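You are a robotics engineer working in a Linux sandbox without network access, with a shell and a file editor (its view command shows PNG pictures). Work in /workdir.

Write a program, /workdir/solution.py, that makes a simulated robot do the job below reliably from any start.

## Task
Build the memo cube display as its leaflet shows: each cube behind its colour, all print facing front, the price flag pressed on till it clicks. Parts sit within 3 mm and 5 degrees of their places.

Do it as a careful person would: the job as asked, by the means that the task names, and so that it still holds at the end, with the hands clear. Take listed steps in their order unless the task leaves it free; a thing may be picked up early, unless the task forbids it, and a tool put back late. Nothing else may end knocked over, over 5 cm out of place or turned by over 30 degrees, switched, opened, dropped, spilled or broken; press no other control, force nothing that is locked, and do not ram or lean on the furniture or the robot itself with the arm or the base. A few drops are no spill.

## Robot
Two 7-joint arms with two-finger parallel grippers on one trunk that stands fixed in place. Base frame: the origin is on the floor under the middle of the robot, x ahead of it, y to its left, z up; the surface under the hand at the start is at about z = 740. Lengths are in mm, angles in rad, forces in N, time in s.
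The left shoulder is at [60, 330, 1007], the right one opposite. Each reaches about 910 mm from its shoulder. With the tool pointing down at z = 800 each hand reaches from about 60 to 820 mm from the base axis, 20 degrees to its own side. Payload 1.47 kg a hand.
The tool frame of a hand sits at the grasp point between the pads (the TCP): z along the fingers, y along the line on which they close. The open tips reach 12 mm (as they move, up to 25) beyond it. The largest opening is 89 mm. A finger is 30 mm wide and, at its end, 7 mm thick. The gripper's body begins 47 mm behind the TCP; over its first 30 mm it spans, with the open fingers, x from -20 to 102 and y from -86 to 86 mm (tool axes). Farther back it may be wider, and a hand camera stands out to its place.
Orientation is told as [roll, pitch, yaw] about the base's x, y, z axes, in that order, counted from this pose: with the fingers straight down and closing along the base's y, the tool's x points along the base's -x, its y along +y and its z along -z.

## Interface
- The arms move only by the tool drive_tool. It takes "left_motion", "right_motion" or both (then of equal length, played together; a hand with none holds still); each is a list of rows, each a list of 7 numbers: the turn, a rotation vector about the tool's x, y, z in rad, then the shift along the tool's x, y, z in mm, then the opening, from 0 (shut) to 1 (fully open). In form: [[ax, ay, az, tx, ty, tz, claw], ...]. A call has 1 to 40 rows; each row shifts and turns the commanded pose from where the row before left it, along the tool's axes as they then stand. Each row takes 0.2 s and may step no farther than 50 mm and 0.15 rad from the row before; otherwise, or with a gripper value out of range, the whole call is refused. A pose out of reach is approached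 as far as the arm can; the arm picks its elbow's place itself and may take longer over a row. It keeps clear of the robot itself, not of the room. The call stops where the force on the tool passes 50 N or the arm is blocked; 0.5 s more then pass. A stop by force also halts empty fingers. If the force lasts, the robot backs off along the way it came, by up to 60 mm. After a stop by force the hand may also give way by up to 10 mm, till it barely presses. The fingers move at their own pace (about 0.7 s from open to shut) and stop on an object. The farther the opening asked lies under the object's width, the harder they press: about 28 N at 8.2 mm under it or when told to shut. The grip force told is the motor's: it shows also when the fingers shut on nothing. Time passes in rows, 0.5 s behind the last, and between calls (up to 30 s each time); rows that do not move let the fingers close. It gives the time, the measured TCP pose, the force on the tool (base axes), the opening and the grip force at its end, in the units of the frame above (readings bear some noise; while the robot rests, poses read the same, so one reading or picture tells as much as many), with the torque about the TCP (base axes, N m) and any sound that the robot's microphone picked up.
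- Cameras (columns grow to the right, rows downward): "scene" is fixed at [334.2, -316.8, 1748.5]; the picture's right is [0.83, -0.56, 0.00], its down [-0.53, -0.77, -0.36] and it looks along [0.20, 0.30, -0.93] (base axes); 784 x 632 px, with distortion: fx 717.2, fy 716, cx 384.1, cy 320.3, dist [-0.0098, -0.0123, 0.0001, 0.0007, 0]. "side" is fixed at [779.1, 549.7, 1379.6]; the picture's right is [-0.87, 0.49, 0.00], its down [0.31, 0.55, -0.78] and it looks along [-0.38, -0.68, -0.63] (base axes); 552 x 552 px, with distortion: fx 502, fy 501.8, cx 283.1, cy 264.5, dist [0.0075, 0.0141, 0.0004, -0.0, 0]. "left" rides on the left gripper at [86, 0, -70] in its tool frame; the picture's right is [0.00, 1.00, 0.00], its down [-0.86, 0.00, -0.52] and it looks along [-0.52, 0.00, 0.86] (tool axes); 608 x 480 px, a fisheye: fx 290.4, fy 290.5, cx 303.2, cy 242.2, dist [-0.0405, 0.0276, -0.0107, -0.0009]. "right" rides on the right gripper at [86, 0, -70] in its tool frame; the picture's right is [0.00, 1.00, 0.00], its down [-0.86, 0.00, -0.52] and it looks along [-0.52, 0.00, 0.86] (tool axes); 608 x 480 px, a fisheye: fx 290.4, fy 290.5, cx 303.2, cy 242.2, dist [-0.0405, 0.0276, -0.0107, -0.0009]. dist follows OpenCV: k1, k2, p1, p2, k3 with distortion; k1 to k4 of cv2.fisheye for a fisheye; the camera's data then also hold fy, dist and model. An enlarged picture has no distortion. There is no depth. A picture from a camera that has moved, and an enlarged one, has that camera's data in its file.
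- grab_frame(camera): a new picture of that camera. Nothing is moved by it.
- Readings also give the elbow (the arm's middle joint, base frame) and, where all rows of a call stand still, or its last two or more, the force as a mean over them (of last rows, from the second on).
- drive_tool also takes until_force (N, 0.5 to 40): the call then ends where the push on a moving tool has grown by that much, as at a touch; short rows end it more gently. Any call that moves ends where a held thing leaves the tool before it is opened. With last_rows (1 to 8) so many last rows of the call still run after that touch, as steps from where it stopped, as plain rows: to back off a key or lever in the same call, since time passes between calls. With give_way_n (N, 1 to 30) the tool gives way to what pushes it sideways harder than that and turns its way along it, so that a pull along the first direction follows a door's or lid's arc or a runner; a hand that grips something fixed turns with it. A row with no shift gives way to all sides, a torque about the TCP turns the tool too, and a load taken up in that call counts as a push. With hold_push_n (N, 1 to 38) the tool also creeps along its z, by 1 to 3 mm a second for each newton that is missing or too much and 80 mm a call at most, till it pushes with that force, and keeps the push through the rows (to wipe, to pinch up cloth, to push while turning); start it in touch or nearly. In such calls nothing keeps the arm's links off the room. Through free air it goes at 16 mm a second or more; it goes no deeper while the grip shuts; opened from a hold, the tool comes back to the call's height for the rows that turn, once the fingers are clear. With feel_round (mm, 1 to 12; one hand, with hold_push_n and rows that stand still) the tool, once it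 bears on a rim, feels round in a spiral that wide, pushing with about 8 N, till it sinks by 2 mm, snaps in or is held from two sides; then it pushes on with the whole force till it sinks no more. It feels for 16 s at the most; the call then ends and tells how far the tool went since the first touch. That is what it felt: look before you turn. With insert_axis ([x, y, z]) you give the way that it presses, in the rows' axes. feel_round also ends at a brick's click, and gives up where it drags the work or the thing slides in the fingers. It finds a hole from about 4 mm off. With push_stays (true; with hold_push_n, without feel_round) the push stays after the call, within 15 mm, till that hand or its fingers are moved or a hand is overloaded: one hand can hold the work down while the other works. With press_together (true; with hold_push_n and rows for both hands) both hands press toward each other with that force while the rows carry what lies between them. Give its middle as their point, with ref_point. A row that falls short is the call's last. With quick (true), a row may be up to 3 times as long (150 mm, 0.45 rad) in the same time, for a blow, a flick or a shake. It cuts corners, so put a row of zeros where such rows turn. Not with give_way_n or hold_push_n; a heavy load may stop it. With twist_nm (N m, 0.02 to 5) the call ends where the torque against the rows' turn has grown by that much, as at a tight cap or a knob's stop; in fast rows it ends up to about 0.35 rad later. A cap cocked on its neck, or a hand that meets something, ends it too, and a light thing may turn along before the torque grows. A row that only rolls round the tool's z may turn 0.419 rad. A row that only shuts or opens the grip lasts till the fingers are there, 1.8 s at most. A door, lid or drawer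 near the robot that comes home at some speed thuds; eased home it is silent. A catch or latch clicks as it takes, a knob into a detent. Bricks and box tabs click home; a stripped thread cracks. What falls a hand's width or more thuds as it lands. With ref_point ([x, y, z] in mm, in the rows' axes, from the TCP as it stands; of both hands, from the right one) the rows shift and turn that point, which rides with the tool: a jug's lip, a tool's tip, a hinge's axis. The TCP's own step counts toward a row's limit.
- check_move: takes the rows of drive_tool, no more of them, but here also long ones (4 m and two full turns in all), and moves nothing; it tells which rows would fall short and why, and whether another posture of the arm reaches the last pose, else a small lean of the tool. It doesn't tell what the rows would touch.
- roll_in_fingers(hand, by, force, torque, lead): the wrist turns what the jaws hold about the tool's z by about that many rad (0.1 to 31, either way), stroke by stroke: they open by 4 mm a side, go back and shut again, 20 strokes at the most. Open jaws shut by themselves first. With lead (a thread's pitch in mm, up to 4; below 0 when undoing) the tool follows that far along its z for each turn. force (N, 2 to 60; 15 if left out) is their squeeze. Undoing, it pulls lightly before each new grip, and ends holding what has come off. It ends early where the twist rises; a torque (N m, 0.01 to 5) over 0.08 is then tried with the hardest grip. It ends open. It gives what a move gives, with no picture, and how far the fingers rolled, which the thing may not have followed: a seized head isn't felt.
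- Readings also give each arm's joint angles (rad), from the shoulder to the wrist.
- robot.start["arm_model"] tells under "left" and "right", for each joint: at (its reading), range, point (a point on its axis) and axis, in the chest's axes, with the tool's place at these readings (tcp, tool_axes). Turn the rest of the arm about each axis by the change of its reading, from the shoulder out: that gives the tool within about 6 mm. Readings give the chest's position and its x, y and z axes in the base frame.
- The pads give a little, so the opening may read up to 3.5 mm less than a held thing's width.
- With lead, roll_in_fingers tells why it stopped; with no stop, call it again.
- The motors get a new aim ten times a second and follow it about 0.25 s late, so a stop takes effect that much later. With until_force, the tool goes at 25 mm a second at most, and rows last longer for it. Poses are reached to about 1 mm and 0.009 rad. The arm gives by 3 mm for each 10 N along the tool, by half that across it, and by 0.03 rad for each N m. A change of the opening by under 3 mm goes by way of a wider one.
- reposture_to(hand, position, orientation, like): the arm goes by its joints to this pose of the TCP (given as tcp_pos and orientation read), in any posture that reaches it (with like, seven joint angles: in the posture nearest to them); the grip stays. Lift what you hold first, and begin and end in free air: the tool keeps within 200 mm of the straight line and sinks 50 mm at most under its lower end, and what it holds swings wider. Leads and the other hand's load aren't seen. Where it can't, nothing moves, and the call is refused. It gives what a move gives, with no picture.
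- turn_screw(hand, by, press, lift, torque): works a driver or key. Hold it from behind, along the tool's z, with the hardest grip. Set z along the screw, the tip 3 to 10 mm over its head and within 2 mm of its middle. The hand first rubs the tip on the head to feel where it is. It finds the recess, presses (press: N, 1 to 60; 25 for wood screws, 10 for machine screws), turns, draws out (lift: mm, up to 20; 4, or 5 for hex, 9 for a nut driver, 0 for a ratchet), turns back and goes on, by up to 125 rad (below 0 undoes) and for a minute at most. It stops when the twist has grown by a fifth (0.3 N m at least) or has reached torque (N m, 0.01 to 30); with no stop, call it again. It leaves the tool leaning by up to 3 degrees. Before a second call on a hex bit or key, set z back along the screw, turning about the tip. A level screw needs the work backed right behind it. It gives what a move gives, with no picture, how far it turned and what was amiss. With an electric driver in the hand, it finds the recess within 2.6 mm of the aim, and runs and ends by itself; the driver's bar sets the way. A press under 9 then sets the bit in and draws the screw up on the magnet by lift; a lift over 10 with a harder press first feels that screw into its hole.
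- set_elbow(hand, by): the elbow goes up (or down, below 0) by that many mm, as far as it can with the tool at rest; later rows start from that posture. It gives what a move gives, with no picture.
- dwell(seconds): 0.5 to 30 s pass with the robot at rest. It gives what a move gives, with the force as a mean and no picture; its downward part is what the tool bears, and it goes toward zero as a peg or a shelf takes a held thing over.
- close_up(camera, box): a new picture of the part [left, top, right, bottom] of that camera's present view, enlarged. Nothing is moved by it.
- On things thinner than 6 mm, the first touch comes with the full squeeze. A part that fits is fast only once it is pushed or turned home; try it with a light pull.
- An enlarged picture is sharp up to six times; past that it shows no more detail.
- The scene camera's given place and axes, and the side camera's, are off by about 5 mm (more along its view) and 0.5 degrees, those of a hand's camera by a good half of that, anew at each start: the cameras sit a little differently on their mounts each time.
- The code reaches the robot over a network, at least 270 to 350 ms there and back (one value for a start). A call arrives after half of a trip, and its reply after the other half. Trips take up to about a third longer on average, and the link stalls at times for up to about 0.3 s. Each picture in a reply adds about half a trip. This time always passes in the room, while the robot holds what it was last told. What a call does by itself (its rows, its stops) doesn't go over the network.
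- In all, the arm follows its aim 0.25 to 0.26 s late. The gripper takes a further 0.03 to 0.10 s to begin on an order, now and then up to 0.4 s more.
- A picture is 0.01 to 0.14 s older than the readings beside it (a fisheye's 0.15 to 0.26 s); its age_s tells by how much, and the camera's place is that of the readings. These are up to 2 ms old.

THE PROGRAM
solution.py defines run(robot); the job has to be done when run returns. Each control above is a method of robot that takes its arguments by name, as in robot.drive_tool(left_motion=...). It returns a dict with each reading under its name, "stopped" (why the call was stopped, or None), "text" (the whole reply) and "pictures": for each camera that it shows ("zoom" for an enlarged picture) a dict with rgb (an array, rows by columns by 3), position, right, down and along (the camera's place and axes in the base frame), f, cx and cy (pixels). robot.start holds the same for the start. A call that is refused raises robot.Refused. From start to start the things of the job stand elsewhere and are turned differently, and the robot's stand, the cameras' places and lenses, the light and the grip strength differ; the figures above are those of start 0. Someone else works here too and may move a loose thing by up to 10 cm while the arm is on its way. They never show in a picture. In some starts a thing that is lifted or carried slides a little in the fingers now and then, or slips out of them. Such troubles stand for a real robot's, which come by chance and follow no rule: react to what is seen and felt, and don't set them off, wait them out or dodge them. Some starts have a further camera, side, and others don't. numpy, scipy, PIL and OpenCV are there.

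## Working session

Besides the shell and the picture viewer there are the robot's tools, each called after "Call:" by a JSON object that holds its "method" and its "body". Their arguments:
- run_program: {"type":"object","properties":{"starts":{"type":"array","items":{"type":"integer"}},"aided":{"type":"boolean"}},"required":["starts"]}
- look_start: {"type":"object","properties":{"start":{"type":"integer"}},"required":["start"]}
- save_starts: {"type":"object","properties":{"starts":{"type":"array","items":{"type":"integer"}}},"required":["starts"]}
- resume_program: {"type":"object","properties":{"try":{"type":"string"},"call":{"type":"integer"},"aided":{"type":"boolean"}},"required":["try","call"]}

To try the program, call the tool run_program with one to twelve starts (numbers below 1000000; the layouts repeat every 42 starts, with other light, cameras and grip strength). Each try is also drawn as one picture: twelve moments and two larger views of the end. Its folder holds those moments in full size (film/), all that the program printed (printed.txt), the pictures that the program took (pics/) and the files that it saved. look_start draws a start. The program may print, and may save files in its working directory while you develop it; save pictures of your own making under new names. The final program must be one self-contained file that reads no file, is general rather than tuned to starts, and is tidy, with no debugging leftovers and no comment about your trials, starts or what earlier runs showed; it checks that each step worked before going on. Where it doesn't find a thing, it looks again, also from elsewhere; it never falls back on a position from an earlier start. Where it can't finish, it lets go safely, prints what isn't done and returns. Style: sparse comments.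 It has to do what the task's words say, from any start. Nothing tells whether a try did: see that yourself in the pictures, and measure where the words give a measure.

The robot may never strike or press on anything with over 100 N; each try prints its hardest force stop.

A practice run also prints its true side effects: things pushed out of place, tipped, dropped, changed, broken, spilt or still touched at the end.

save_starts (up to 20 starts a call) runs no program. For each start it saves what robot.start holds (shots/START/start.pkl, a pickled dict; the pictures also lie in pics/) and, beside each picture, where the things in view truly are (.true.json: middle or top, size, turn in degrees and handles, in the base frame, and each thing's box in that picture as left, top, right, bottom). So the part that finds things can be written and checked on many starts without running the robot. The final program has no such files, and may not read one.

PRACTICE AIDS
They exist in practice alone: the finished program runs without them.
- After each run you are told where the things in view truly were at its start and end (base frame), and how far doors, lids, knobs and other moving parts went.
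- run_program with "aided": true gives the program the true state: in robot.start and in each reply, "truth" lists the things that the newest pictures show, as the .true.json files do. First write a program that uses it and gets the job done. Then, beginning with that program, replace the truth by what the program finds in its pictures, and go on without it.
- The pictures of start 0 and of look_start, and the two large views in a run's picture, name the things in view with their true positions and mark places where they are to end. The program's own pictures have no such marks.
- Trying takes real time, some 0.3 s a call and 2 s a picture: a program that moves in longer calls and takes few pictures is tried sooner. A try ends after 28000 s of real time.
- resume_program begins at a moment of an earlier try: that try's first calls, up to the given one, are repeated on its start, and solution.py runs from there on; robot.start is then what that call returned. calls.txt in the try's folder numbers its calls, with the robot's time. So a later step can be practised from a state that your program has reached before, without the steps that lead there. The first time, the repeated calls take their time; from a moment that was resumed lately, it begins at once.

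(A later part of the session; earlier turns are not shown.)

View /workdir/runs/028_start157/film.png

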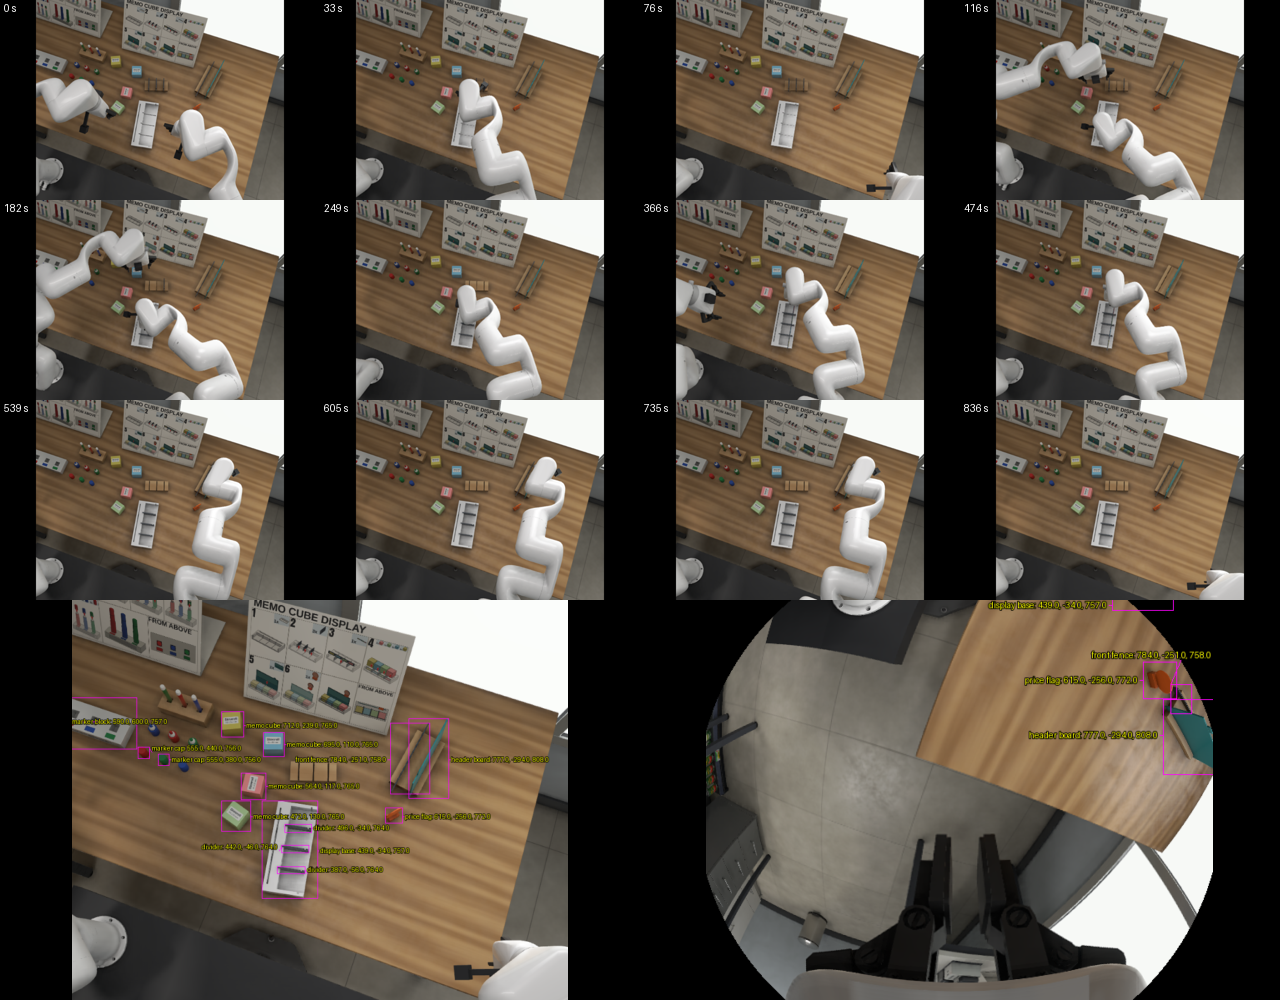

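```bash
cd /workdir && cat src/60_bench.py
```

```text
# ---------------------------------------------------------------- what is where

class Bench:
    """Finds the base and the parts, and keeps track of them."""

    def __init__(self, rig):
        self.rig, self.left, self.right = rig, rig.arms['left'], rig.arms['right']
        self.base, self.whole, self.placed, self.loose = None, BASE, [], []
        self.last_seen, self.drops = collections.defaultdict(list), collections.defaultdict(list)
        self.origins, self.mistaken, self.missed = [], [], []
        self.space, self.order, self.perched = None, None, None

    def other(self, arm):
        return self.left if arm is self.right else self.right

    def nearest(self, point):
        return self.left if point[1] > 30 else self.right

    def use(self, arm):
        self.other(arm).park()
        return arm

    def overview(self):
        self.use(self.right).park()
        return self.rig.look('scene')

    def display(self):
        return [(BASE, self.base)] + [(shape, self.base @ seat) for shape, seat in self.placed]

    def known(self):
        return self.display() + self.loose

    def holders(self):
        return [block for shape, T in self.loose + self.origins for block in holder(shape, T)]

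    def note(self, shape, T):
        self.loose.append((shape, T))
        self.last_seen[shape].append(apply(T, shape.middle))

    def forget(self, T):
        self.loose = [thing for thing in self.loose if thing[1] is not T]

    def add(self, shape, seat):
        self.placed.append((shape, seat))
        pieces = BASE.pieces + [apply(seat, piece) for part, seat in self.placed for piece in part.pieces]
        self.whole = Shape('display', pieces, self.whole.colours + shape.colours, 3.0, 0.8)

    def calibrate(self, arm):
        """Fits the arm's camera to the base as seen from several sides; gives the base in this arm's readings."""
        camera, middle = self.rig.cameras[arm.side], apply(self.base, BASE.middle)
        bearing = np.arctan2(*(middle - arm.shoulder)[1::-1])
        views, drifts = [], []
        for yaw, slope, aside in ((0.7, 0.95, 0), (1.7, 1.4, -90), (1.7, 1.4, 90), (2.9, 1.15, 0), (4.1, 1.05, 0)):
            tool = arm.watching(middle, bearing + arm.sign * yaw, slope, 290) @ shift(y=aside)
            tool = at_least(shift(x=min(0, middle[0] + 70 - tool[0, 3])) @ tool, HIGH - 15)
            arm.travel(arm.within_reach(tool), HIGH - 15)
            views.append(self.rig.zoom(arm.side, apply(self.base, BASE.corners), 25))
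            drifts.append(views[-1].stated[:3, 3] - apply(arm.pose, CAMERA_AT))
        tries = [[fit(BASE, search(BASE, self.base @ turn(z=yaw), [view], (25, 25, 0, 0, 0, 5)), [view],
                      (9, 9, 5, 1, 1, 5), reach=4) for view in views] for yaw in (0, PI)]
        poses = [T for T, _ in max(tries, key=lambda fits: sum(support for _, support in fits))]
        T = remount(BASE, poses, views)
        for reach in (3, 1.5):
            T, support = fit(BASE, T, views, (20, 20, 5, 1, 1, 10), reach=reach, cameras=[camera])
        for view in views: dump(view, 'cal' + arm.side, BASE, T)
        dbg('cal', arm.side, T[:3, 3].round(1), np.degrees(rotvec(T)).round(2), round(support, 2), camera.mount[:3, 3].round(1))
        if support < 0.65:
            camera.mount = np.eye(4)
            raise Trouble('the base was not found')
        arm.camera_bias = arm.camera_bias - np.mean(drifts, axis=0)
        return shift(*-np.mean(drifts, axis=0)) @ T

    def prepare(self):
        """Finds the base and brings all cameras and both arms to agree on it."""
        self.spot_base()
        for arm in (self.right, self.left):
            T = self.calibrate(self.use(arm))
            if arm is self.right:
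                self.base = level(raised(T, TABLE - T[2, 3]))
            arm.rebias(self.base[:3, 3] - T[:3, 3])
        scene = self.overview()
        close = [self.rig.zoom('scene', apply(self.base, BASE.corners), 40)]
        seen = search(BASE, self.base, close, (28, 28, 0, 0, 0, 2))
        scene.camera.mount = inv(close[0].stated) @ self.base @ inv(seen) @ close[0].pose
        for reach in (4, 1.5):
            fit(BASE, self.base, close, [0] * 6, reach=reach, cameras=[scene.camera])
        dump(scene, 'scene')
        self.survey(scene, PARTS)

    def spot_base(self):
        """Looks for the base, with all that is in it, from above."""
        near = self.base[:3, 3] if self.placed else None
        for _, T in locate(self.overview(), self.whole, shift(z=TABLE), near=near, radius=150.0)[:3]:
            view = [self.rig.zoom('scene', apply(T, BASE.corners), 30)]
            tries = [search(self.whole, T @ turn(z=yaw), view, (20, 20, 0, 0, 0, 8)) for yaw in (0, PI)]
            T, support = best_fit(fit(self.whole, U, view, STANDING, reach=3) for U in tries)
            dbg('spot base', round(support, 2), err(self.rig, BASE, T))
            if support > 0.45:
                self.base = T
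                return
        raise Trouble('the base was not found')

    def base_in(self, view, held, yaw_slack, needed):
        """The base's pose in this view, if that share of its edges is found."""
        slack, best = (5, 5, 0.5, 0.3, 0.3, yaw_slack), (self.base, 0.0)
        for span, doubt in (((4, 4, 0, 0, 0, 2), 0), ((24, 24, 0, 0, 0, 10), 0.06)):
            T, support = fit(self.whole, search(self.whole, self.base, [view], span, held), [view], slack, held)
            best = best_fit([best, (T, support - doubt)])
            if best[1] > 0.72:
                break
        T, support = fit(BASE, best[0], [view], (0.3, 0.3, 0.1, 0.05, 0.05, 0.3), self.display()[1:] + held, reach=1.0)
        dbg('base', view.camera.name, round(best[1], 2), round(support, 2), delta(self.base, T))
        dump(view, 'base', BASE, T)
        if best[1] < needed:
            raise Trouble('the base is not where it was')
        return T

    def missing(self, shape):
        return (3 if shape is DIVIDER else 1) - sum(other is shape for other, _ in self.placed + self.loose)

    def taken(self, shape, T):
        """Whether a known thing already fills that place."""
        points = apply(T, shape.skin)
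        return any(np.mean(other.depths(apply(inv(U), points)).min(1) < 5) > 0.3 for other, U in self.known())

    def survey(self, view, shapes, near=None, radius=140.0):
        """Notes the parts that this view shows and that a closer picture bears out."""
        for shape in filter(self.missing, shapes):
            found = locate(view, shape, rest_of(shape), self.known(), near, radius)
            if near is None:
                wrong = [spot for other, spot in self.mistaken if other is shape]
                found = [(score, T) for score, T in found if all(norm(T[:2, 3] - spot) > 40 for spot in wrong)]
            for score, T in found[:self.missing(shape) + 3]:
                if score > 0.35 and self.missing(shape) and not self.taken(shape, T):
                    close = self.rig.zoom(view.camera.name, apply(T, shape.corners), 20)
                    T, support = measure(shape, T, [close], self.known(), 10.0)
                    dbg('survey', view.camera.name, shape.name, round(score, 2), round(support, 2), err(self.rig, shape, T), quiet=True)
                    dump(close, 'survey', shape, T)
                    if support > 0.45 and score + support > 1.2 and not self.taken(shape, T):
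                        self.note(shape, T)

    def sightings(self, shape, drops_first):
        """Looks ever more widely for a part; yields its pose, or None, after each close look."""
        def noted():
            while guesses := [T for other, T in self.loose if other is shape]:
                yield self.inspect(shape, guesses[0])

        fallen = (self.hunt(shape, spot) for spot in self.drops[shape][:-4:-1])
        yield from itertools.chain(fallen if drops_first else (), noted(), fallen)
        self.survey(self.overview(), PARTS)
        yield from noted()
        hints = self.last_seen[shape][:-3:-1] + self.last_seen[HEADER][-1:] * (shape is FENCE)
        spots = hints + sorted(SWEEP, key=lambda spot: norm(spot - np.mean(hints or SWEEP, axis=0)))
        for spot in spots:
            arm = self.use(self.nearest(spot))
            arm.opening = 0.0
            with contextlib.suppress(Trouble):
                arm.travel(arm.within_reach(tool_at((spot[0] - 70, spot[1] + 90 * (shape is FENCE), HIGH + 40))))
            view = self.rig.look(arm.side)
            dump(view, 'sweep')
            self.survey(view, [shape], spot, 200.0)
            yield from noted()
        for spot in spots:
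            yield self.hunt(shape, spot)

    def find(self, shape, drops_first=False):
        T = next((T for T in self.sightings(shape, drops_first) if T is not None), None)
        if T is None:
            raise Hopeless(f'the {shape.name} was not found')
        return T

    def inspect(self, shape, guess):
        """Looks from two sides at a part that should stand there; gives its pose, facing the right way."""
        arm = self.use(self.nearest(guess[:3, 3]))
        self.forget(guess)
        height = HIGH + 60 * (shape is HEADER)
        tools = [at_least(level(guess) @ grip.hold, height) for grip in top_grips(shape) if not grip.cost]
        tool = min(tools, key=arm.strain)
        views, wides, arm.opening = [], [], 0.0
        for side in (-1, 1):
            eye = apply(tool @ shift(y=150 * side), arm.camera[:3, 3])
            hidden = [other.hides(apply(inv(U) @ guess, shape.skin), apply(inv(U), eye)) for other, U in self.known()]
            arm.travel(arm.within_reach(tool @ shift(y=side * (150 if np.any(hidden, 0).mean() < 0.4 else 20))))
            wides.append(self.rig.look(arm.side))
            views.append(self.rig.zoom(arm.side, apply(guess, shape.corners)))
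        T, _ = measure(shape, guess, views, self.known())
        others = self.known() + holder(shape, T)
        T, support = fit(shape, facing(shape, T, views, others), views, LEANING, others)
        dbg('inspect', shape.name, round(support, 2), err(self.rig, shape, T))
        for view in views: dump(view, 'inspect', shape, T)
        if support < 0.45:
            self.mistaken.append((shape, guess[:2, 3]))
            return None
        if is_cube(shape) and label_ink(views, shape, T, others).max() < INK:
            return self.hunt(shape, T[:3, 3])
        if shape is FENCE:
            self.order = patch_colours(T, views, others) or self.order
        self.review(T[:3, 3], wides, [(shape, T)])
        self.note(shape, T)
        self.survey(wides[-1], [shape], T[:3, 3], 100.0)
        self.map_space(wides)
        return T

    def review(self, spot, views, others=()):
        """Measures the known parts near the spot afresh, and forgets those that have gone."""
        for shape, T in list(self.loose):
            if norm(T[:2, 3] - spot[:2]) < 130:
                self.forget(T)
                T, support = measure(shape, T, views, [*self.known(), *others])
                dbg('  neighbour', shape.name, round(support, 2), err(self.rig, shape, T))
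                if support > 0.4:
                    self.loose.append((shape, T))

    def map_space(self, views):
        self.space = FreeSpace([*views, self.rig.look('scene')], self.known() + self.holders())

    def circle(self, spot, distance):
        """Takes a hand's camera round the spot; yields its name at each stop."""
        arm = self.use(self.nearest(spot))
        arm.opening, bearing = 0.0, np.arctan2(*(spot - arm.shoulder)[1::-1])
        for yaw in (0.6, 2.3, 4.0):
            tool = arm.watching(spot, bearing + arm.sign * yaw, 1.1, distance)
            tool = shift(*unit((spot - tool[:3, 3]) * (1, 1, 0)) * -25) @ tool
            beyond = apply(tool, [(0, 0, 0), CAMERA_AT])[:, 0].max() - 740
            with contextlib.suppress(Trouble):
                arm.travel(arm.within_reach(at_least(shift(x=-max(beyond, 0)) @ tool, HIGH)))
            yield arm.side

    def hunt(self, shape, spot):
        """Looks round a spot for a part that may lie any way; gives its pose."""
        spot = np.array([*spot[:2], TABLE + 15])
        wides = [self.rig.look(camera) for camera in self.circle(spot, 360)]
        self.review(spot, wides)
        known = self.known()
        guesses = [guess for score, guess in tumbled(wides, shape, spot, known)[:2] if score > 0.35]
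        for view in wides: dump(view, 'hunt', shape, (guesses + [self.base])[0], known=known, spot=spot)
        if self.perched is not None:
            guesses, self.perched = [self.perched, *guesses], None
        for guess in guesses:
            dbg('hunt', shape.name, err(self.rig, shape, guess), np.degrees(np.arccos(guess[2, 2])).round())
            views = [self.rig.zoom(camera, apply(guess, shape.corners), 15)
                     for camera in self.circle(apply(guess, shape.middle), 230 + shape.radius / 2)]
            T, support = measure_fallen(shape, guess, views, known)
            dbg('hunted', round(support, 2), err(self.rig, shape, T), np.degrees(np.arccos(T[2, 2])).round())
            for view in views: dump(view, 'hunted', shape, T, known=known, guess=guess)
            if support > 0.5:
                self.note(shape, T)
                self.map_space(wides)
                return T
        return None

    def check(self, arm, shape, T, others):
        """Sees that the part, unless it is hidden, is still at T; gives its pose afresh."""
        view, others = [self.rig.zoom(arm.side, apply(T, shape.corners))], others + holder(shape, T)
        if Outline(view[0], shape, T, others).count < 20:
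            return T
        frame = shift(*apply(T, shape.middle))
        U = search(shape, T, view, (3, 3, 0, 0, 0, 2), others, frame)
        U, support = fit(shape, U, view, (2, 2, 0.3, 0.4, 0.4, 2), others, frame)
        dbg('check', round(support, 2), delta(T, U))
        dump(view[0], 'check', shape, U)
        if support < 0.45:
            raise Trouble(f'the {shape.name} has moved')
        return U

    def post(self, arm):
        """Brings the other hand to where its camera sees the face of the plate that the arm holds."""
        shape, T, watcher = arm.load, arm.carried, self.other(arm)
        options, spine = [], [(0, 0, 0), (0, 0, -120), (0, 0, -247)]
        limb = apply(arm.pose, [(0, 0, 0), CAMERA_AT, (0, 0, -120), (0, 0, -247)])
        limb = np.vstack([limb, (limb[3] + arm.shoulder) / 2 + 150 * UP])
        wanted, watcher.opening = np.vstack([apply(T, shape.points[::5]), apply(self.base, BASE.points[::20])]), OPEN
        for yaw, (slope, distance, lean) in itertools.product(np.arange(0, 2 * PI, PI / 12), POSTS):
            eye = T[:3, 3] - distance * apply(turn(z=yaw) @ turn(y=slope), (1, 0, 0))
            station = tool_at((0, 0, 0), yaw, lean)
            station = at_least(shift(*eye - apply(station, watcher.camera[:3, 3])) @ station, HIGH - 15)
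            own = apply(station, spine)
            gap = norm(np.linspace(own, apply(watcher.pose, spine), 8)[..., None, :] - limb).min()
            if (gap > 190 and watcher.spare_reach(station) > 20 and norm(watcher.wrist(station)) > 290
                    and own[:, 0].min() > 190 and own[:, 0].max() < 660 and watcher.sign * (own[2] - limb[3])[1] > 60):
                cost = 6 * np.cos(yaw - yaw_of(T)) ** 2 + max(0, 280 - gap) / 50 + distance / 400
                unseen = 1 - self.rig.preview(watcher.side, station).sees(wanted).mean()
                options.append((cost + 8 * unseen + watcher.strain(station), station))
        for cost, station in sorted(options, key=lambda option: option[0])[:3]:
            dbg('post', round(cost, 1), station[:3, 3].round(), round(heading(station), 2), len(options))
            with contextlib.suppress(Trouble):
                watcher.travel(station)
                return watcher
        dbg('NO POST')
        return None

    def views_of_base(self, arm, watcher, shape, T, needed=0.4):
        """Measures the base afresh; gives pictures of it and of the part at T that agree on its place."""
        points = np.vstack([apply(self.base, BASE.corners), apply(T, shape.corners)])
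        views = [self.rig.zoom(arm.side, points)]
        self.base = self.base_in(views[0], [(shape, T)], 3, needed)
        if watcher:
            view = self.rig.zoom(watcher.side, points, 18)
            with contextlib.suppress(Trouble):
                view.stated = self.base @ inv(self.base_in(view, [(shape, T)], 1, 0.5)) @ view.stated
                views.append(view)
        return views
```

```bash
cd /workdir && ls runs/028_start157/ | head -150 | tr '\n' ' '; sed -n 1,30p runs/028_start157/log.txt | cut -c1-200; sed -n 130,150p runs/028_start157/log.txt | cut -c1-200; cat dev/dbg.py
```

```text
calls.txt film film.png log.txt pics printed.txt solution.py v016_001_calright.pkl v016_002_calright.pkl v016_003_calright.pkl v016_004_calright.pkl v016_005_calright.pkl v028_006_calleft.pkl v028_007_calleft.pkl v028_008_calleft.pkl v028_009_calleft.pkl v028_010_calleft.pkl v031_011_scene.pkl v032_012_survey.pkl v033_013_survey.pkl v034_014_survey.pkl v035_015_survey.pkl v036_016_survey.pkl v037_017_survey.pkl v038_018_survey.pkl v039_019_survey.pkl v040_020_survey.pkl v041_021_survey.pkl v042_022_survey.pkl v049_023_inspect.pkl v049_024_inspect.pkl v052_025_check.pkl v057_026_check.pkl v063_027_base.pkl v064_028_base.pkl v065_029_held.pkl v065_030_held.pkl v077_031_base.pkl v078_032_base.pkl v078_033_after.pkl v078_034_after.pkl v086_035_inspect.pkl v086_036_inspect.pkl v089_037_check.pkl v096_038_check.pkl v102_039_base.pkl v103_040_base.pkl v104_041_held.pkl v104_042_held.pkl v117_043_base.pkl v118_044_base.pkl v118_045_after.pkl v118_046_after.pkl v125_047_inspect.pkl v125_048_inspect.pkl v128_049_check.pkl v135_050_check.pkl v142_051_base.pkl v143_052_base.pkl v144_053_held.pkl v144_054_held.pkl v157_055_base.pkl v158_056_base.pkl v158_057_after.pkl v158_058_after.pkl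 v166_059_inspect.pkl v166_060_inspect.pkl v169_061_check.pkl v175_062_check.pkl v182_063_survey.pkl v188_064_inspect.pkl v188_065_inspect.pkl v191_066_check.pkl v198_067_check.pkl v204_068_base.pkl v205_069_base.pkl v206_070_held.pkl v206_071_held.pkl v215_072_base.pkl v216_073_base.pkl v217_074_held.pkl v217_075_held.pkl v226_076_base.pkl v227_077_base.pkl v228_078_held.pkl v228_079_held.pkl v237_080_base.pkl v238_081_base.pkl v239_082_held.pkl v239_083_held.pkl v257_084_hunt.pkl v257_085_hunt.pkl v257_086_hunt.pkl v263_087_hunted.pkl v263_088_hunted.pkl v263_089_hunted.pkl v266_090_check.pkl v271_091_check.pkl v283_092_hunt.pkl v283_093_hunt.pkl v283_094_hunt.pkl v289_095_hunted.pkl v289_096_hunted.pkl v289_097_hunted.pkl v293_098_check.pkl v302_099_hunt.pkl v302_100_hunt.pkl v302_101_hunt.pkl v308_102_hunted.pkl v308_103_hunted.pkl v308_104_hunted.pkl v311_105_check.pkl v316_106_check.pkl v328_107_hunt.pkl v328_108_hunt.pkl v328_109_hunt.pkl v334_110_hunted.pkl v334_111_hunted.pkl v334_112_hunted.pkl v337_113_check.pkl v342_114_check.pkl v354_115_hunt.pkl v354_116_hunt.pkl v354_117_hunt.pkl v360_118_hunted.pkl v360_119_hunted.pkl v360_120_hunted.pkl v364_121_check.pkl v371_122_check.pkl [1]   at l [ 300.  520. 1080.] -2.58 [ 0.424 -0.864 -0.681  2.213 -0.501  1.66  -2.046]
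[2]   elbow 147 [ 0.92 -0.49 -0.5   2.2  -0.23  1.38 -2.63]
[3]   at r [ 300. -520. 1080.] -2.57 [ 0.31 -0.81 -0.63  2.22 -0.44  1.62 -2.12]
[5] spot base 0.93 err [4.9, -2.5, 3.0] -0 tilt 0
[6]   elbow 170 [-0.32 -0.61 -0.25  2.24 -0.14  1.49 -2.46]
[7]   at r [367. -33. 933.] -2.27 [ 0.26 -0.14  0.52  2.29  0.01  0.92 -2.33]
[9]   at r [369. -86. 949.] -1.64 [ 0.13 -0.26  0.32  2.37  0.51  1.1  -1.9 ]
[11]   at r [514.   4. 949.] -1.8 [ 0.19  0.33  0.36  1.72  0.29  1.12 -1.69]
[13]   at r [470.  -4. 945.] -0.36 [ 0.4   0.11  0.28  2.01 -0.    0.91 -0.22]
[15]   at r [501. -55. 940.] 0.87 [ 0.42  0.17  0.16  1.92 -0.05  1.05  0.91]
[16] cal right [440.4 -33.6 739.3] [-0.01  0.14 10.82] 0.89 [-3.  -2.9  6.5]
[17]   at r [ 300. -520. 1080.] -2.59 [ 0.38 -0.86 -0.65  2.22 -0.48  1.66 -2.07]
[18]   elbow -188 [-0.26 -0.62 -0.29  2.25 -0.17  1.5  -2.43]
[19]   at l [362. -29. 932.] -2.28 [ 0.36  0.01  0.54  2.15 -0.08  0.94 -2.25]
[21]   at l [509. -83. 948.] -1.56 [ 0.3   0.53  0.41  1.46  0.17  1.19 -1.61]
[23]   at l [370.  24. 948.] -1.71 [ 0.15 -0.09  0.45  2.22  0.47  1.07 -1.85]
[25]   at l [461. -69. 944.] -0.42 [ 0.35  0.29  0.48  1.81 -0.13  0.96 -0.14]
[27]   at l [497. -23. 939.] 0.9 [ 0.44  0.33  0.28  1.71 -0.12  1.1   0.95]
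[28] cal left [438.5 -34.1 740.1] [-0.14  0.15 11.09] 0.86 [-0.8  0.9 -8.2]
[29]   at l [ 300.  520. 1080.] -2.59 [ 0.29 -0.8  -0.62  2.22 -0.43  1.61 -2.13]
[32] survey scene yellow cube 0.93 0.87 err [-1.0, -0.9, -0.1] 90 tilt 0
[33] survey scene blue cube 0.88 0.9 err [-0.7, -0.8, -0.2] -180 tilt 0
[34] survey scene green cube 0.9 0.88 err [-0.2, -0.3, -0.7] 180 tilt 0
[35] survey scene pink cube 0.92 0.94 err [-0.7, -0.3, -0.5] 0 tilt 0
[36] survey scene header 0.89 0.97 err [-0.3, -0.0, 0.4] -0 tilt 2
[37] survey scene flag 0.97 0.8 err [-0.8, -0.9, -0.2] 0 tilt 0
[38] survey scene fence 0.69 0.84 err [-20.8, 3.4, 0.0] -0 tilt 0
[39] survey scene divider 0.89 0.84 err [-0.2, -0.3, 0.5] 0 tilt 0
[40] survey scene divider 0.88 0.96 err [-0.7, -0.3, 0.4] 0 tilt 0
[41] survey scene divider 0.72 0.37 err [-55.5, 474.5, 0.5] 162 tilt 0
[154]   peck (0, 0) [[-1.1, 0.9, 0.2], [-1.1, 0.8, 0.3]] True [-0.64 -0.69  0.3 ] miss [-0.8  0.9  0.8] [0.8 0.  0. ]
[157] base right 0.93 0.93 [ 0.1   0.11 -0.08] [0.02 0.05 0.03]
[158] base left 0.99 0.96 [-0.93 -0.63 -0.1 ] [-0.09  0.01  0.22]
[158] placed 0.86 [-0.79  0.17  0.17] [-0.29 -0.09  0.1 ] err [-0.0, -0.0, 0.5] -0 tilt 0
[158] ==== fence 276
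[159]   elbow 129 [ 0.56 -0.57  0.43  2.5   0.02  0.89 -2.46]
[160]   at l [ 300.  520. 1080.] -2.57 [-0.08 -0.64 -0.41  2.22 -0.24  1.53 -2.34]
[161]   at r [ 705. -114.  945.] 0.53 [ 0.13  0.89  0.44  0.84 -0.34  1.46  0.62]
[164]   at r [ 732. -264.  945.] 0.33 [-0.12  0.82  0.41  0.96 -0.3   1.41  0.39]
[166] facing fence [0.44 0.2 ]
[166] inspect fence 0.72 err [-28.6, 4.9, 0.5] -0 tilt 0
[166] patches (0, 1, 2, 3) [[0.49, 0.53, 0.33, 0.35], [0.53, 0.51, 0.34, 0.33], [0.52, 0.51, 0.34, 0.33], [0.77, 0.91, 0.77, 0.14]]
[166]   neighbour header 0.83 err [0.5, 0.7, 1.8] -0 tilt 2
[167] options [((4.2), 'r', [101.0, 0.0, 38.0], (3.0)), ((5.5), 'r', [104.0, 0.0, 37.0], (3.0)), ((5.6), 'r', [106.0, 0.0, 38.0], (3.0))]
[168]   at r [ 654. -231.  869.] 0.4 [-0.22  0.53  0.47  1.69 -0.34  0.9   0.55]
[169] check 0.68 [ 0.09 -0.48 -0.  ] [-0.   0.   0.1]
[171]   settle [-3.03 -0.58 -2.34] [-0.5  0.7  0.1]
[172]   settle [-0.57  0.12 -1.14] [-0.2  2.7  0.1]
[173]   settle [-0.43 -0.08  0.36] [-0.5  0.7  0.1]
[175] check 0.71 [-0.47 -0.08  0.01] [-0.05  0.    0.06]
[176] grip 0.0 22.8 [ 0.   0.1 -0.1] [-0.47 -1.3   0.85] [0.03 0.03 0.01]


# ---- development only
import pickle, time
_n = [0]
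_log = []
def dbg(*a, quiet=False):
    line = ' '.join(str(x) for x in a).replace('np.float64', '').replace('np.float32', '')
    if not _log: np.set_printoptions(precision=2, suppress=True, linewidth=200)
    _log.append(line)
    if LIVE:
        with open('log.txt', 'a') as f: f.write(f'[{_calls[0]}] ' + line + '\n')
    elif not quiet: print(line)
LIVE = False
_calls = [0]
_rig = []
def dump(view, name, shape=None, T=None, known=None, **more):
    if not LIVE: return
    _n[0] += 1
    pickle.dump({'rgb': view.rgb, 'camera': view.camera.name, 'stated': view.stated, 'focal': view.focal, 'centre': view.centre, 'model': view.model,
                 'dist': view.dist, 'mount': view.camera.mount, 'wood': view.camera.wood, 'shape': shape and shape.name, 'T': T, 'known': [(s.name, U) for s, U in known or ()], 'truth': _rig[0].readings.get('truth') if known else None, **more,
                 'blockers': [(s.name, round(2 * abs(s.pieces[0][:, 1]).min()), U, g) for s, U, g in view.blockers]}, open(f'v{_calls[0]:03d}_{_n[0]:03d}_{name}.pkl', 'wb'))
def delta(A, B):
    D = inv(A) @ B
    return f'{D[:3, 3].round(2)} {np.degrees(rotvec(D)).round(2)}'
_NAMES = {'base': 'display base', 'divider': 'divider', 'fence': 'front fence', 'header': 'header board', 'flag': 'price flag'}
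def err(rig, shape, T):
    ts = [t for t in rig.readings.get('truth') or () if t['name'] == _NAMES.get(shape.name, 'memo cube')]
    c = apply(T, shape.middle)
    if not ts: return f'at {c.round().tolist()} {np.degrees(yaw_of(T)):.0f}'
    t = min(ts, key=lambda t: norm(np.array(t['centre']) - c))
    a = np.degrees(wrap(yaw_of(T) - np.radians(t['yaw'] - (90 if shape is DIVIDER else 0))))
    return f"err {(c - t['centre']).round(1).tolist()} {a:.0f} tilt {t['tilt']}"
_call = Rig.call
_spent = {}
def _counted(self, name, **k):
    _calls[0] += 1; _rig[:] = [self]
    t = time.time()
    try:
        return _call(self, name, **k)
    finally:
        n, s = _spent.get(name, (0, 0)); _spent[name] = n + 1, s + time.time() - t
Rig.call = _counted
_run = run
def run(robot):
    global LIVE
    LIVE = True
    try:
        _run(robot)
    finally:
        print('calls', _calls[0], 'cpu', round(time.process_time()), {k: (n, round(t)) for k, (n, t) in _spent.items()})
def tail(rig):
    return ' | '.join(l[:200] for l in rig.readings['text'].split('\n') if not l.startswith(('left', 'right', 'chest', 'time_s', 'truth')))
def sound(rig):
    return ' | '.join(l[:200] for l in rig.readings['text'].split('\n') if l.startswith('heard'))
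```

```bash
cd /workdir && cat dev/show.py && R=runs/028_start157; python3 dev/show.py 520 $R/v038_018_survey.pkl $R/v166_059_inspect.pkl $R/v166_060_inspect.pkl $R/v169_061_check.pkl $R/v175_062_check.pkl $R/v206_071_held.pkl
```

```text
from dv import *
SH={s.name:s for s in (BASE,DIVIDER,FENCE,HEADER,FLAG,*CUBES.values())}
def one(f,size=480):
    v=ld(f); d=pickle.load(open(f,'rb')); sc=size/max(v.width,v.height)
    gain=110/np.exp(v.camera.wood.mean())
    im=draw(v,[(SH[d['shape']],d['T'])] if d['shape'] else [],gain,sc)
    cv2.putText(im,f.split('/')[-1][:-4],(4,14),0,0.5,(0,0,255),1); return im
if __name__=='__main__':
    fs=sys.argv[2:]; size=int(sys.argv[1]); tile([one(f,size) for f in fs],min(len(fs),max(2,1950//size)))
```

```bash
cd /workdir && cat src/30_find.py
```

```text
# ---------------------------------------------------------------- finding things

CELL, INK = 2.0, 0.18
WORKPLACE = np.array([(250, -580), (830, 470)])


def silhouette(shape, T, eye):
    """The outline that a posed shape covers on the table, as seen from the eye."""
    corners = apply(T, shape.corners)
    if corners[:, 2].min() > TABLE + 4:
        corners[:, 2] = corners[:, 2].clip(TABLE + 18)
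    sight = corners - eye
    flat = eye[:2] + sight[:, :2] * ((TABLE - eye[2]) / np.minimum(sight[:, 2], -40))[:, None]
    return cv2.convexHull(flat.astype(np.float32))[:, 0]


def locate(view, shape, rest, others=(), near=None, radius=130.0):
    """Where the view may show this shape, lying as `rest` up to a turn about the vertical: (score, pose), best first."""
    size = 2 * shape.radius
    low, high = WORKPLACE if near is None else (near[:2] - radius, near[:2] + radius)
    origin = np.floor(low - 1.5 * size)
    table = grid(*[np.arange(a, b + 1.5 * size, CELL) for a, b in zip(origin, high)], [TABLE])[:, :, 0]
    coarse = table[::3, ::3]
    seen = view.sees(coarse.reshape(-1, 3), others, 3.0).reshape(coarse.shape[:2]).astype(np.float32)
    seen = cv2.erode(cv2.resize(seen, table.shape[1::-1]), np.ones((3, 3)))
    wood = view.shows(['wood'], table)
    beyond = cv2.blur((1 - wood) * view.inside(view.project(table)), (85, 85)) > 0.8
    beyond = cv2.dilate(beyond.astype(np.uint8), np.ones((61, 61))) * (cv2.blur(wood, (25, 25)) < 0.7)
    own = view.shows(shape.colours, table) * seen * (1 - beyond)
    inner = cv2.dilate(0.6 * own + (0.4 - 1.4 * wood) * seen * (1 - beyond), np.ones((2, 2)))
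    maps = np.dstack([inner, wood * seen - own + 0.4 * (1 - seen)]).astype(np.float32)
    rest = shift(*-apply(rest, shape.middle) * (1, 1, 0)) @ rest
    gain = 1 - (apply(rest, shape.middle)[2] - TABLE) / (view.eye[2] - TABLE)

    def match(at, yaw, slack):
        T = shift(*at) @ turn(z=yaw) @ rest
        outline = (silhouette(shape, T, view.eye) - origin) / CELL
        first, last = np.floor(outline.min(0)).astype(int) - 5, np.ceil(outline.max(0)).astype(int) + 6
        if (first < slack).any() or (last + slack > maps.shape[:2]).any():
            return -1.0, at, yaw
        mask = np.zeros(last - first, np.uint8)
        cv2.fillConvexPoly(mask, np.rint((outline - first)[:, ::-1] * 16).astype(np.int32), 1, cv2.LINE_8, 4)
        away = cv2.distanceTransform(1 - mask, cv2.DIST_L2, 3)
        ring = (away > 1.2) & (away < 4)
        template = np.dstack([mask / mask.sum(), ring / ring.sum()]).astype(np.float32) / 2
        window = maps[first[0] - slack:last[0] + slack, first[1] - slack:last[1] + slack]
        _, score, _, (column, row) = cv2.minMaxLoc(cv2.matchTemplate(window, template, cv2.TM_CCORR))
        return score, at + (np.array([row, column]) - slack) * CELL * gain, yaw

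    by_wood = cv2.blur(wood * seen, (int(size * 0.6) // 2 + 8,) * 2) > 0.15
    spots = view.eye[:2] + (table[(own > 0.5) & by_wood][:, :2] - view.eye[:2]) * gain
    spots = spots[((spots > low) & (spots < high)).all(1)]
    step = 30 + size / 8
    cells, counts = np.unique(np.rint(spots / step), axis=0, return_counts=True)
    turns = np.linspace(0, PI, int(size / 5), endpoint=False)
    rough = [max((match(cell * step, yaw, int(step / CELL * 0.8)) for yaw in turns), key=lambda m: m[0])
             for cell in cells[counts >= 3]]
    found = []
    for score, at, yaw in sorted(rough, key=lambda m: -m[0])[:12]:
        for span in (turns[1], turns[1] / 3):
            score, at, yaw = max((match(at, yaw + d, 4) for d in np.linspace(-span, span, 7)), key=lambda m: m[0])
        found.append((score, shift(*at) @ turn(z=yaw) @ rest))
    found.sort(key=lambda f: -f[0])
    return [(score, T) for i, (score, T) in enumerate(found)
            if all(norm(T[:2, 3] - U[:2, 3]) > 22 for _, U in found[:i])]


def table_under(view):
    """The spot of the table behind every third pixel."""
    return view.on_level(grid(range(0, view.height, 3), range(0, view.width, 3))[..., ::-1], TABLE)


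def unexplained(view, colours, known):
    """The pixels of these colours that belong neither to a known part nor to what stands round the workplace."""
    spots, mask = table_under(view), 0
    flat, size = spots.reshape(-1, 3), spots.shape[:2]
    floor = (spots[..., 0] < WORKPLACE[0, 0]) & (view.mask(['grey', 'dark'])[::3, ::3] > 0)
    near = ((spots[..., :2] > WORKPLACE[0] - (100, 0)) & (spots[..., :2] < WORKPLACE[1] + 40)).all(-1) & ~floor
    foreign = np.uint8((view.tints[::3, ::3] != 0) & view.sees(flat, known).reshape(size) & ~floor)
    _, blobs = cv2.connectedComponents(cv2.morphologyEx(foreign, cv2.MORPH_OPEN, np.ones((4, 4))))
    outside = np.bincount(blobs.ravel(), ~near.ravel()) > 0.35 * np.bincount(blobs.ravel())
    near &= cv2.dilate(np.uint8(outside[blobs] & (blobs > 0)), np.ones((7, 7))) == 0
    for colour in colours:
        alike = [(shape, T) for shape, T in known if colour in shape.colours and shape is not BASE]
        free = np.float32(near & view.sees(flat, alike, 2.0).reshape(size))
        mask = mask + view.mask([colour]) * cv2.resize(free, (view.width, view.height))
    return mask


def tumbled(views, shape, spot, known):
    """Poses near the spot, turned any way, in which the shape's outline holds its colours in all views; best first."""
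    rng, centre, some = np.random.default_rng(0), shape.skin.mean(0), slice(None, None, len(shape.points) // 70)
    points, a, b = shape.points[some] - centre, shape.normal_a[some], shape.normal_b[some]
    masks = [unexplained(view, shape.colours + COLOURS * (shape is FENCE), known) for view in views]

    def rate(at, turns, blur):
        R, scores = turns.as_matrix(), []
        for view, mask in zip(views, masks):
            image = cv2.GaussianBlur(mask, (0, 0), 0.7 * blur * view.scale(spot))
            sight = np.einsum('nji,nj->ni', R, view.eye - at)[:, None] - points
            rim = (sight * a).sum(-1) * (sight * b).sum(-1) < 0
            inner, outer = (sample(image, view.project(at[:, None] + (points + d * (a + b)) @ R.transpose(0, 2, 1)))
                            for d in (-blur, blur))
            scores.append(((1.3 * inner - outer) * rim).sum(1) / np.maximum(rim.sum(1), 1))
        sunk = TABLE - 2 - at[:, 2] - (R[:, 2] @ points.T).min(1)
        return np.mean(scores, axis=0) - sunk.clip(0) / 30

    cells = grid(*[np.arange(-190, 191, 5)] * 2, np.arange(2, 100, 5)).reshape(-1, 3) + (*spot[:2], TABLE)
    weights = np.exp(-(norm(cells - spot) / 130) ** 2)
    for view, mask in zip(views, masks):
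        weights *= np.where(view.sees(cells), 0.02 + sample(cv2.blur(mask, (7, 7)), view.project(cells)), 0.15)
    at = cells[rng.choice(len(cells), 12000, p=weights / weights.sum())]
    turns = Rotation.random(len(at), 0).as_matrix()
    flat = Rotation.from_euler('xz', np.column_stack([rng.integers(0, 4, 6000) * PI / 2, rng.uniform(-PI, PI, 6000)]))
    turns = Rotation.from_matrix(np.vstack([turns[:6000], flat.as_matrix()]))
    for kept, stride in zip(np.geomspace(400, 40, 16).astype(int), np.geomspace(8, 1, 16)):
        blur = max(2.0, 0.7 * stride)
        best = np.argsort(-rate(at, turns, blur))[:kept].repeat(14)
        moved = np.arange(len(best))[:, None] % 14 > 0
        at = at[best] + moved * rng.normal(0, 0.7 * stride, (len(best), 3))
        turns = turns[best] * Rotation.from_rotvec(moved * rng.normal(0, stride, (len(best), 3)) / np.sqrt(
            (points ** 2).sum(1).mean() - (points ** 2).mean(0)) * 0.7)
        best = rate(at, turns, blur).reshape(-1, 14).argmax(1) + 14 * np.arange(len(best) // 14)
        at, turns = at[best], turns[best]
    scores = rate(at, turns, 2.0)
    found = [(scores[i], pose(at[i], turns[i].as_rotvec()) @ shift(*-centre)) for i in np.argsort(-scores)]
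    return [(score, T) for i, (score, T) in enumerate(found)
            if all(shape.depths(apply(inv(U) @ T, shape.corners)).min(1).mean() > 5 for _, U in found[:i])]


def colours_at(views, shape, T, points, others):
    """The log colours, against the wood, of these points of a posed shape, from the view that shows most of them."""
    world = apply(T, points)
    square = [abs(unit(apply(inv(T), view.eye) - shape.middle)[1]) for view in views]
    seen = [view.sees(world, [(shape, T), *others]) & (cos > 0.22) for cos, view in zip(square, views)]
    best = np.argmax([some.sum() * cos ** 2 for some, cos in zip(seen, square)])
    view = views[best]
    return np.log(sample(view.smooth(1), view.project(world))[seen[best]] + 4) - view.camera.wood


def label_ink(views, cube, T, others):
    """How much ink lies where the label's bold line belongs, for each quarter turn of the cube; nothing if unseen."""
    world = apply(T, grid(np.linspace(-22, 22, 111), np.linspace(-22, 22, 111), [50.1])[:, :, 0])
    ink, weight = 0, 1e-6
    for view in views:
        light = np.log(sample(view.smooth(0.5), view.project(world)).max(-1) + 4)
        seen = view.sees(world.reshape(-1, 3), [(cube, T), *others]).reshape(light.shape)
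        seen = seen * max(0, unit(view.eye - world[55, 55]) @ T[:3, 2] - 0.2)
        ink, weight = ink + cv2.morphologyEx(light, cv2.MORPH_BLACKHAT, np.ones((9, 9))) * seen, weight + seen
    return np.array([np.rot90(ink / weight, -quarters)[15:96, 58:73].mean() for quarters in range(4)])


def label_side(cube, T, views, others):
    """The cube's pose with z through its label or, if none shows, through the side that shows least."""
    faces = [T @ about(cube.middle, turn(*PI / 2 * np.array(axis)))
             for axis in ((0, 0, 0), (1, 0, 0), (2, 0, 0), (3, 0, 0), (0, 1, 0), (0, 3, 0))]
    inks = [label_ink(views, cube, U, others).max() for U in faces]
    dbg('label', np.round(inks, 2), np.round([U[2, 2] for U in faces], 2))
    if max(inks) > INK:
        return faces[np.argmax(inks)]
    return faces[np.argmin([ink + (abs(U[2, 2]) > 0.7) for ink, U in zip(inks, faces)])]


def facing(shape, T, views, others, trust=0.0):
    """The pose turned so that the print (or the notch) lies where the shape has it; `trust` speaks for T as it is."""
    if shape in CUBES.values():
        scores = label_ink(views, shape, T, others)
    else:
        seen = [colours_at(views, shape, U, MARKS[shape], others) for U in (T, T @ turn(z=PI))]
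        scores = [marks.std(0).max() if len(marks) > len(MARKS[shape]) / 5 else 0.2 for marks in seen]
    dbg('facing', shape.name, np.round(scores, 2))
    scores[0] += trust
    return T @ turn(z=2 * PI * np.argmax(scores) / len(scores))


def patch_colours(T, views, others):
    """The colours on the fence, from left to right; None if they aren't plain to see."""
    misses = []
    for x in BAYS:
        seen = colours_at(views, FENCE, T, grid(np.arange(x - 14, x + 14), [-1.6], [15, 16.5, 18]).reshape(-1, 3), others)
        if len(seen) < 10:
            return None
        red, green, blue = np.median(seen, axis=0)
        misses.append([np.hypot(red - green - TINTS[c][0][0], blue - green - TINTS[c][0][1]) for c in COLOURS])
    order = min(itertools.permutations(range(4)), key=lambda p: np.choose(p, np.transpose(misses)).sum())
    dbg('patches', order, np.round(np.array(misses, float), 2).tolist())
    return [COLOURS[i] for i in order] if np.choose(order, np.transpose(misses)).mean() < 0.3 else None


class FreeSpace:
    """What the pictures prove of the room between the known things."""

    def __init__(self, views, known):
        self.maps = []
        for view in views:
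            spots = table_under(view)
            flat = spots.reshape(-1, 3)
            explained = (view.sees(flat) & ~view.sees(flat, known, 4.0)).reshape(spots.shape[:2]).astype(np.uint8)
            free = cv2.resize(explained, (view.width, view.height), interpolation=cv2.INTER_NEAREST) | (view.tints == 0)
            self.maps.append((view, cv2.distanceTransform(free, cv2.DIST_L2, 3)))

    def room(self, points):
        """The least distance that each point can have from anything unknown."""
        return np.max([sample(away, view.project(points)) * view.inside(view.project(points))
                       * norm(points - view.eye) / view.focal[0] for view, away in self.maps], axis=0)
```

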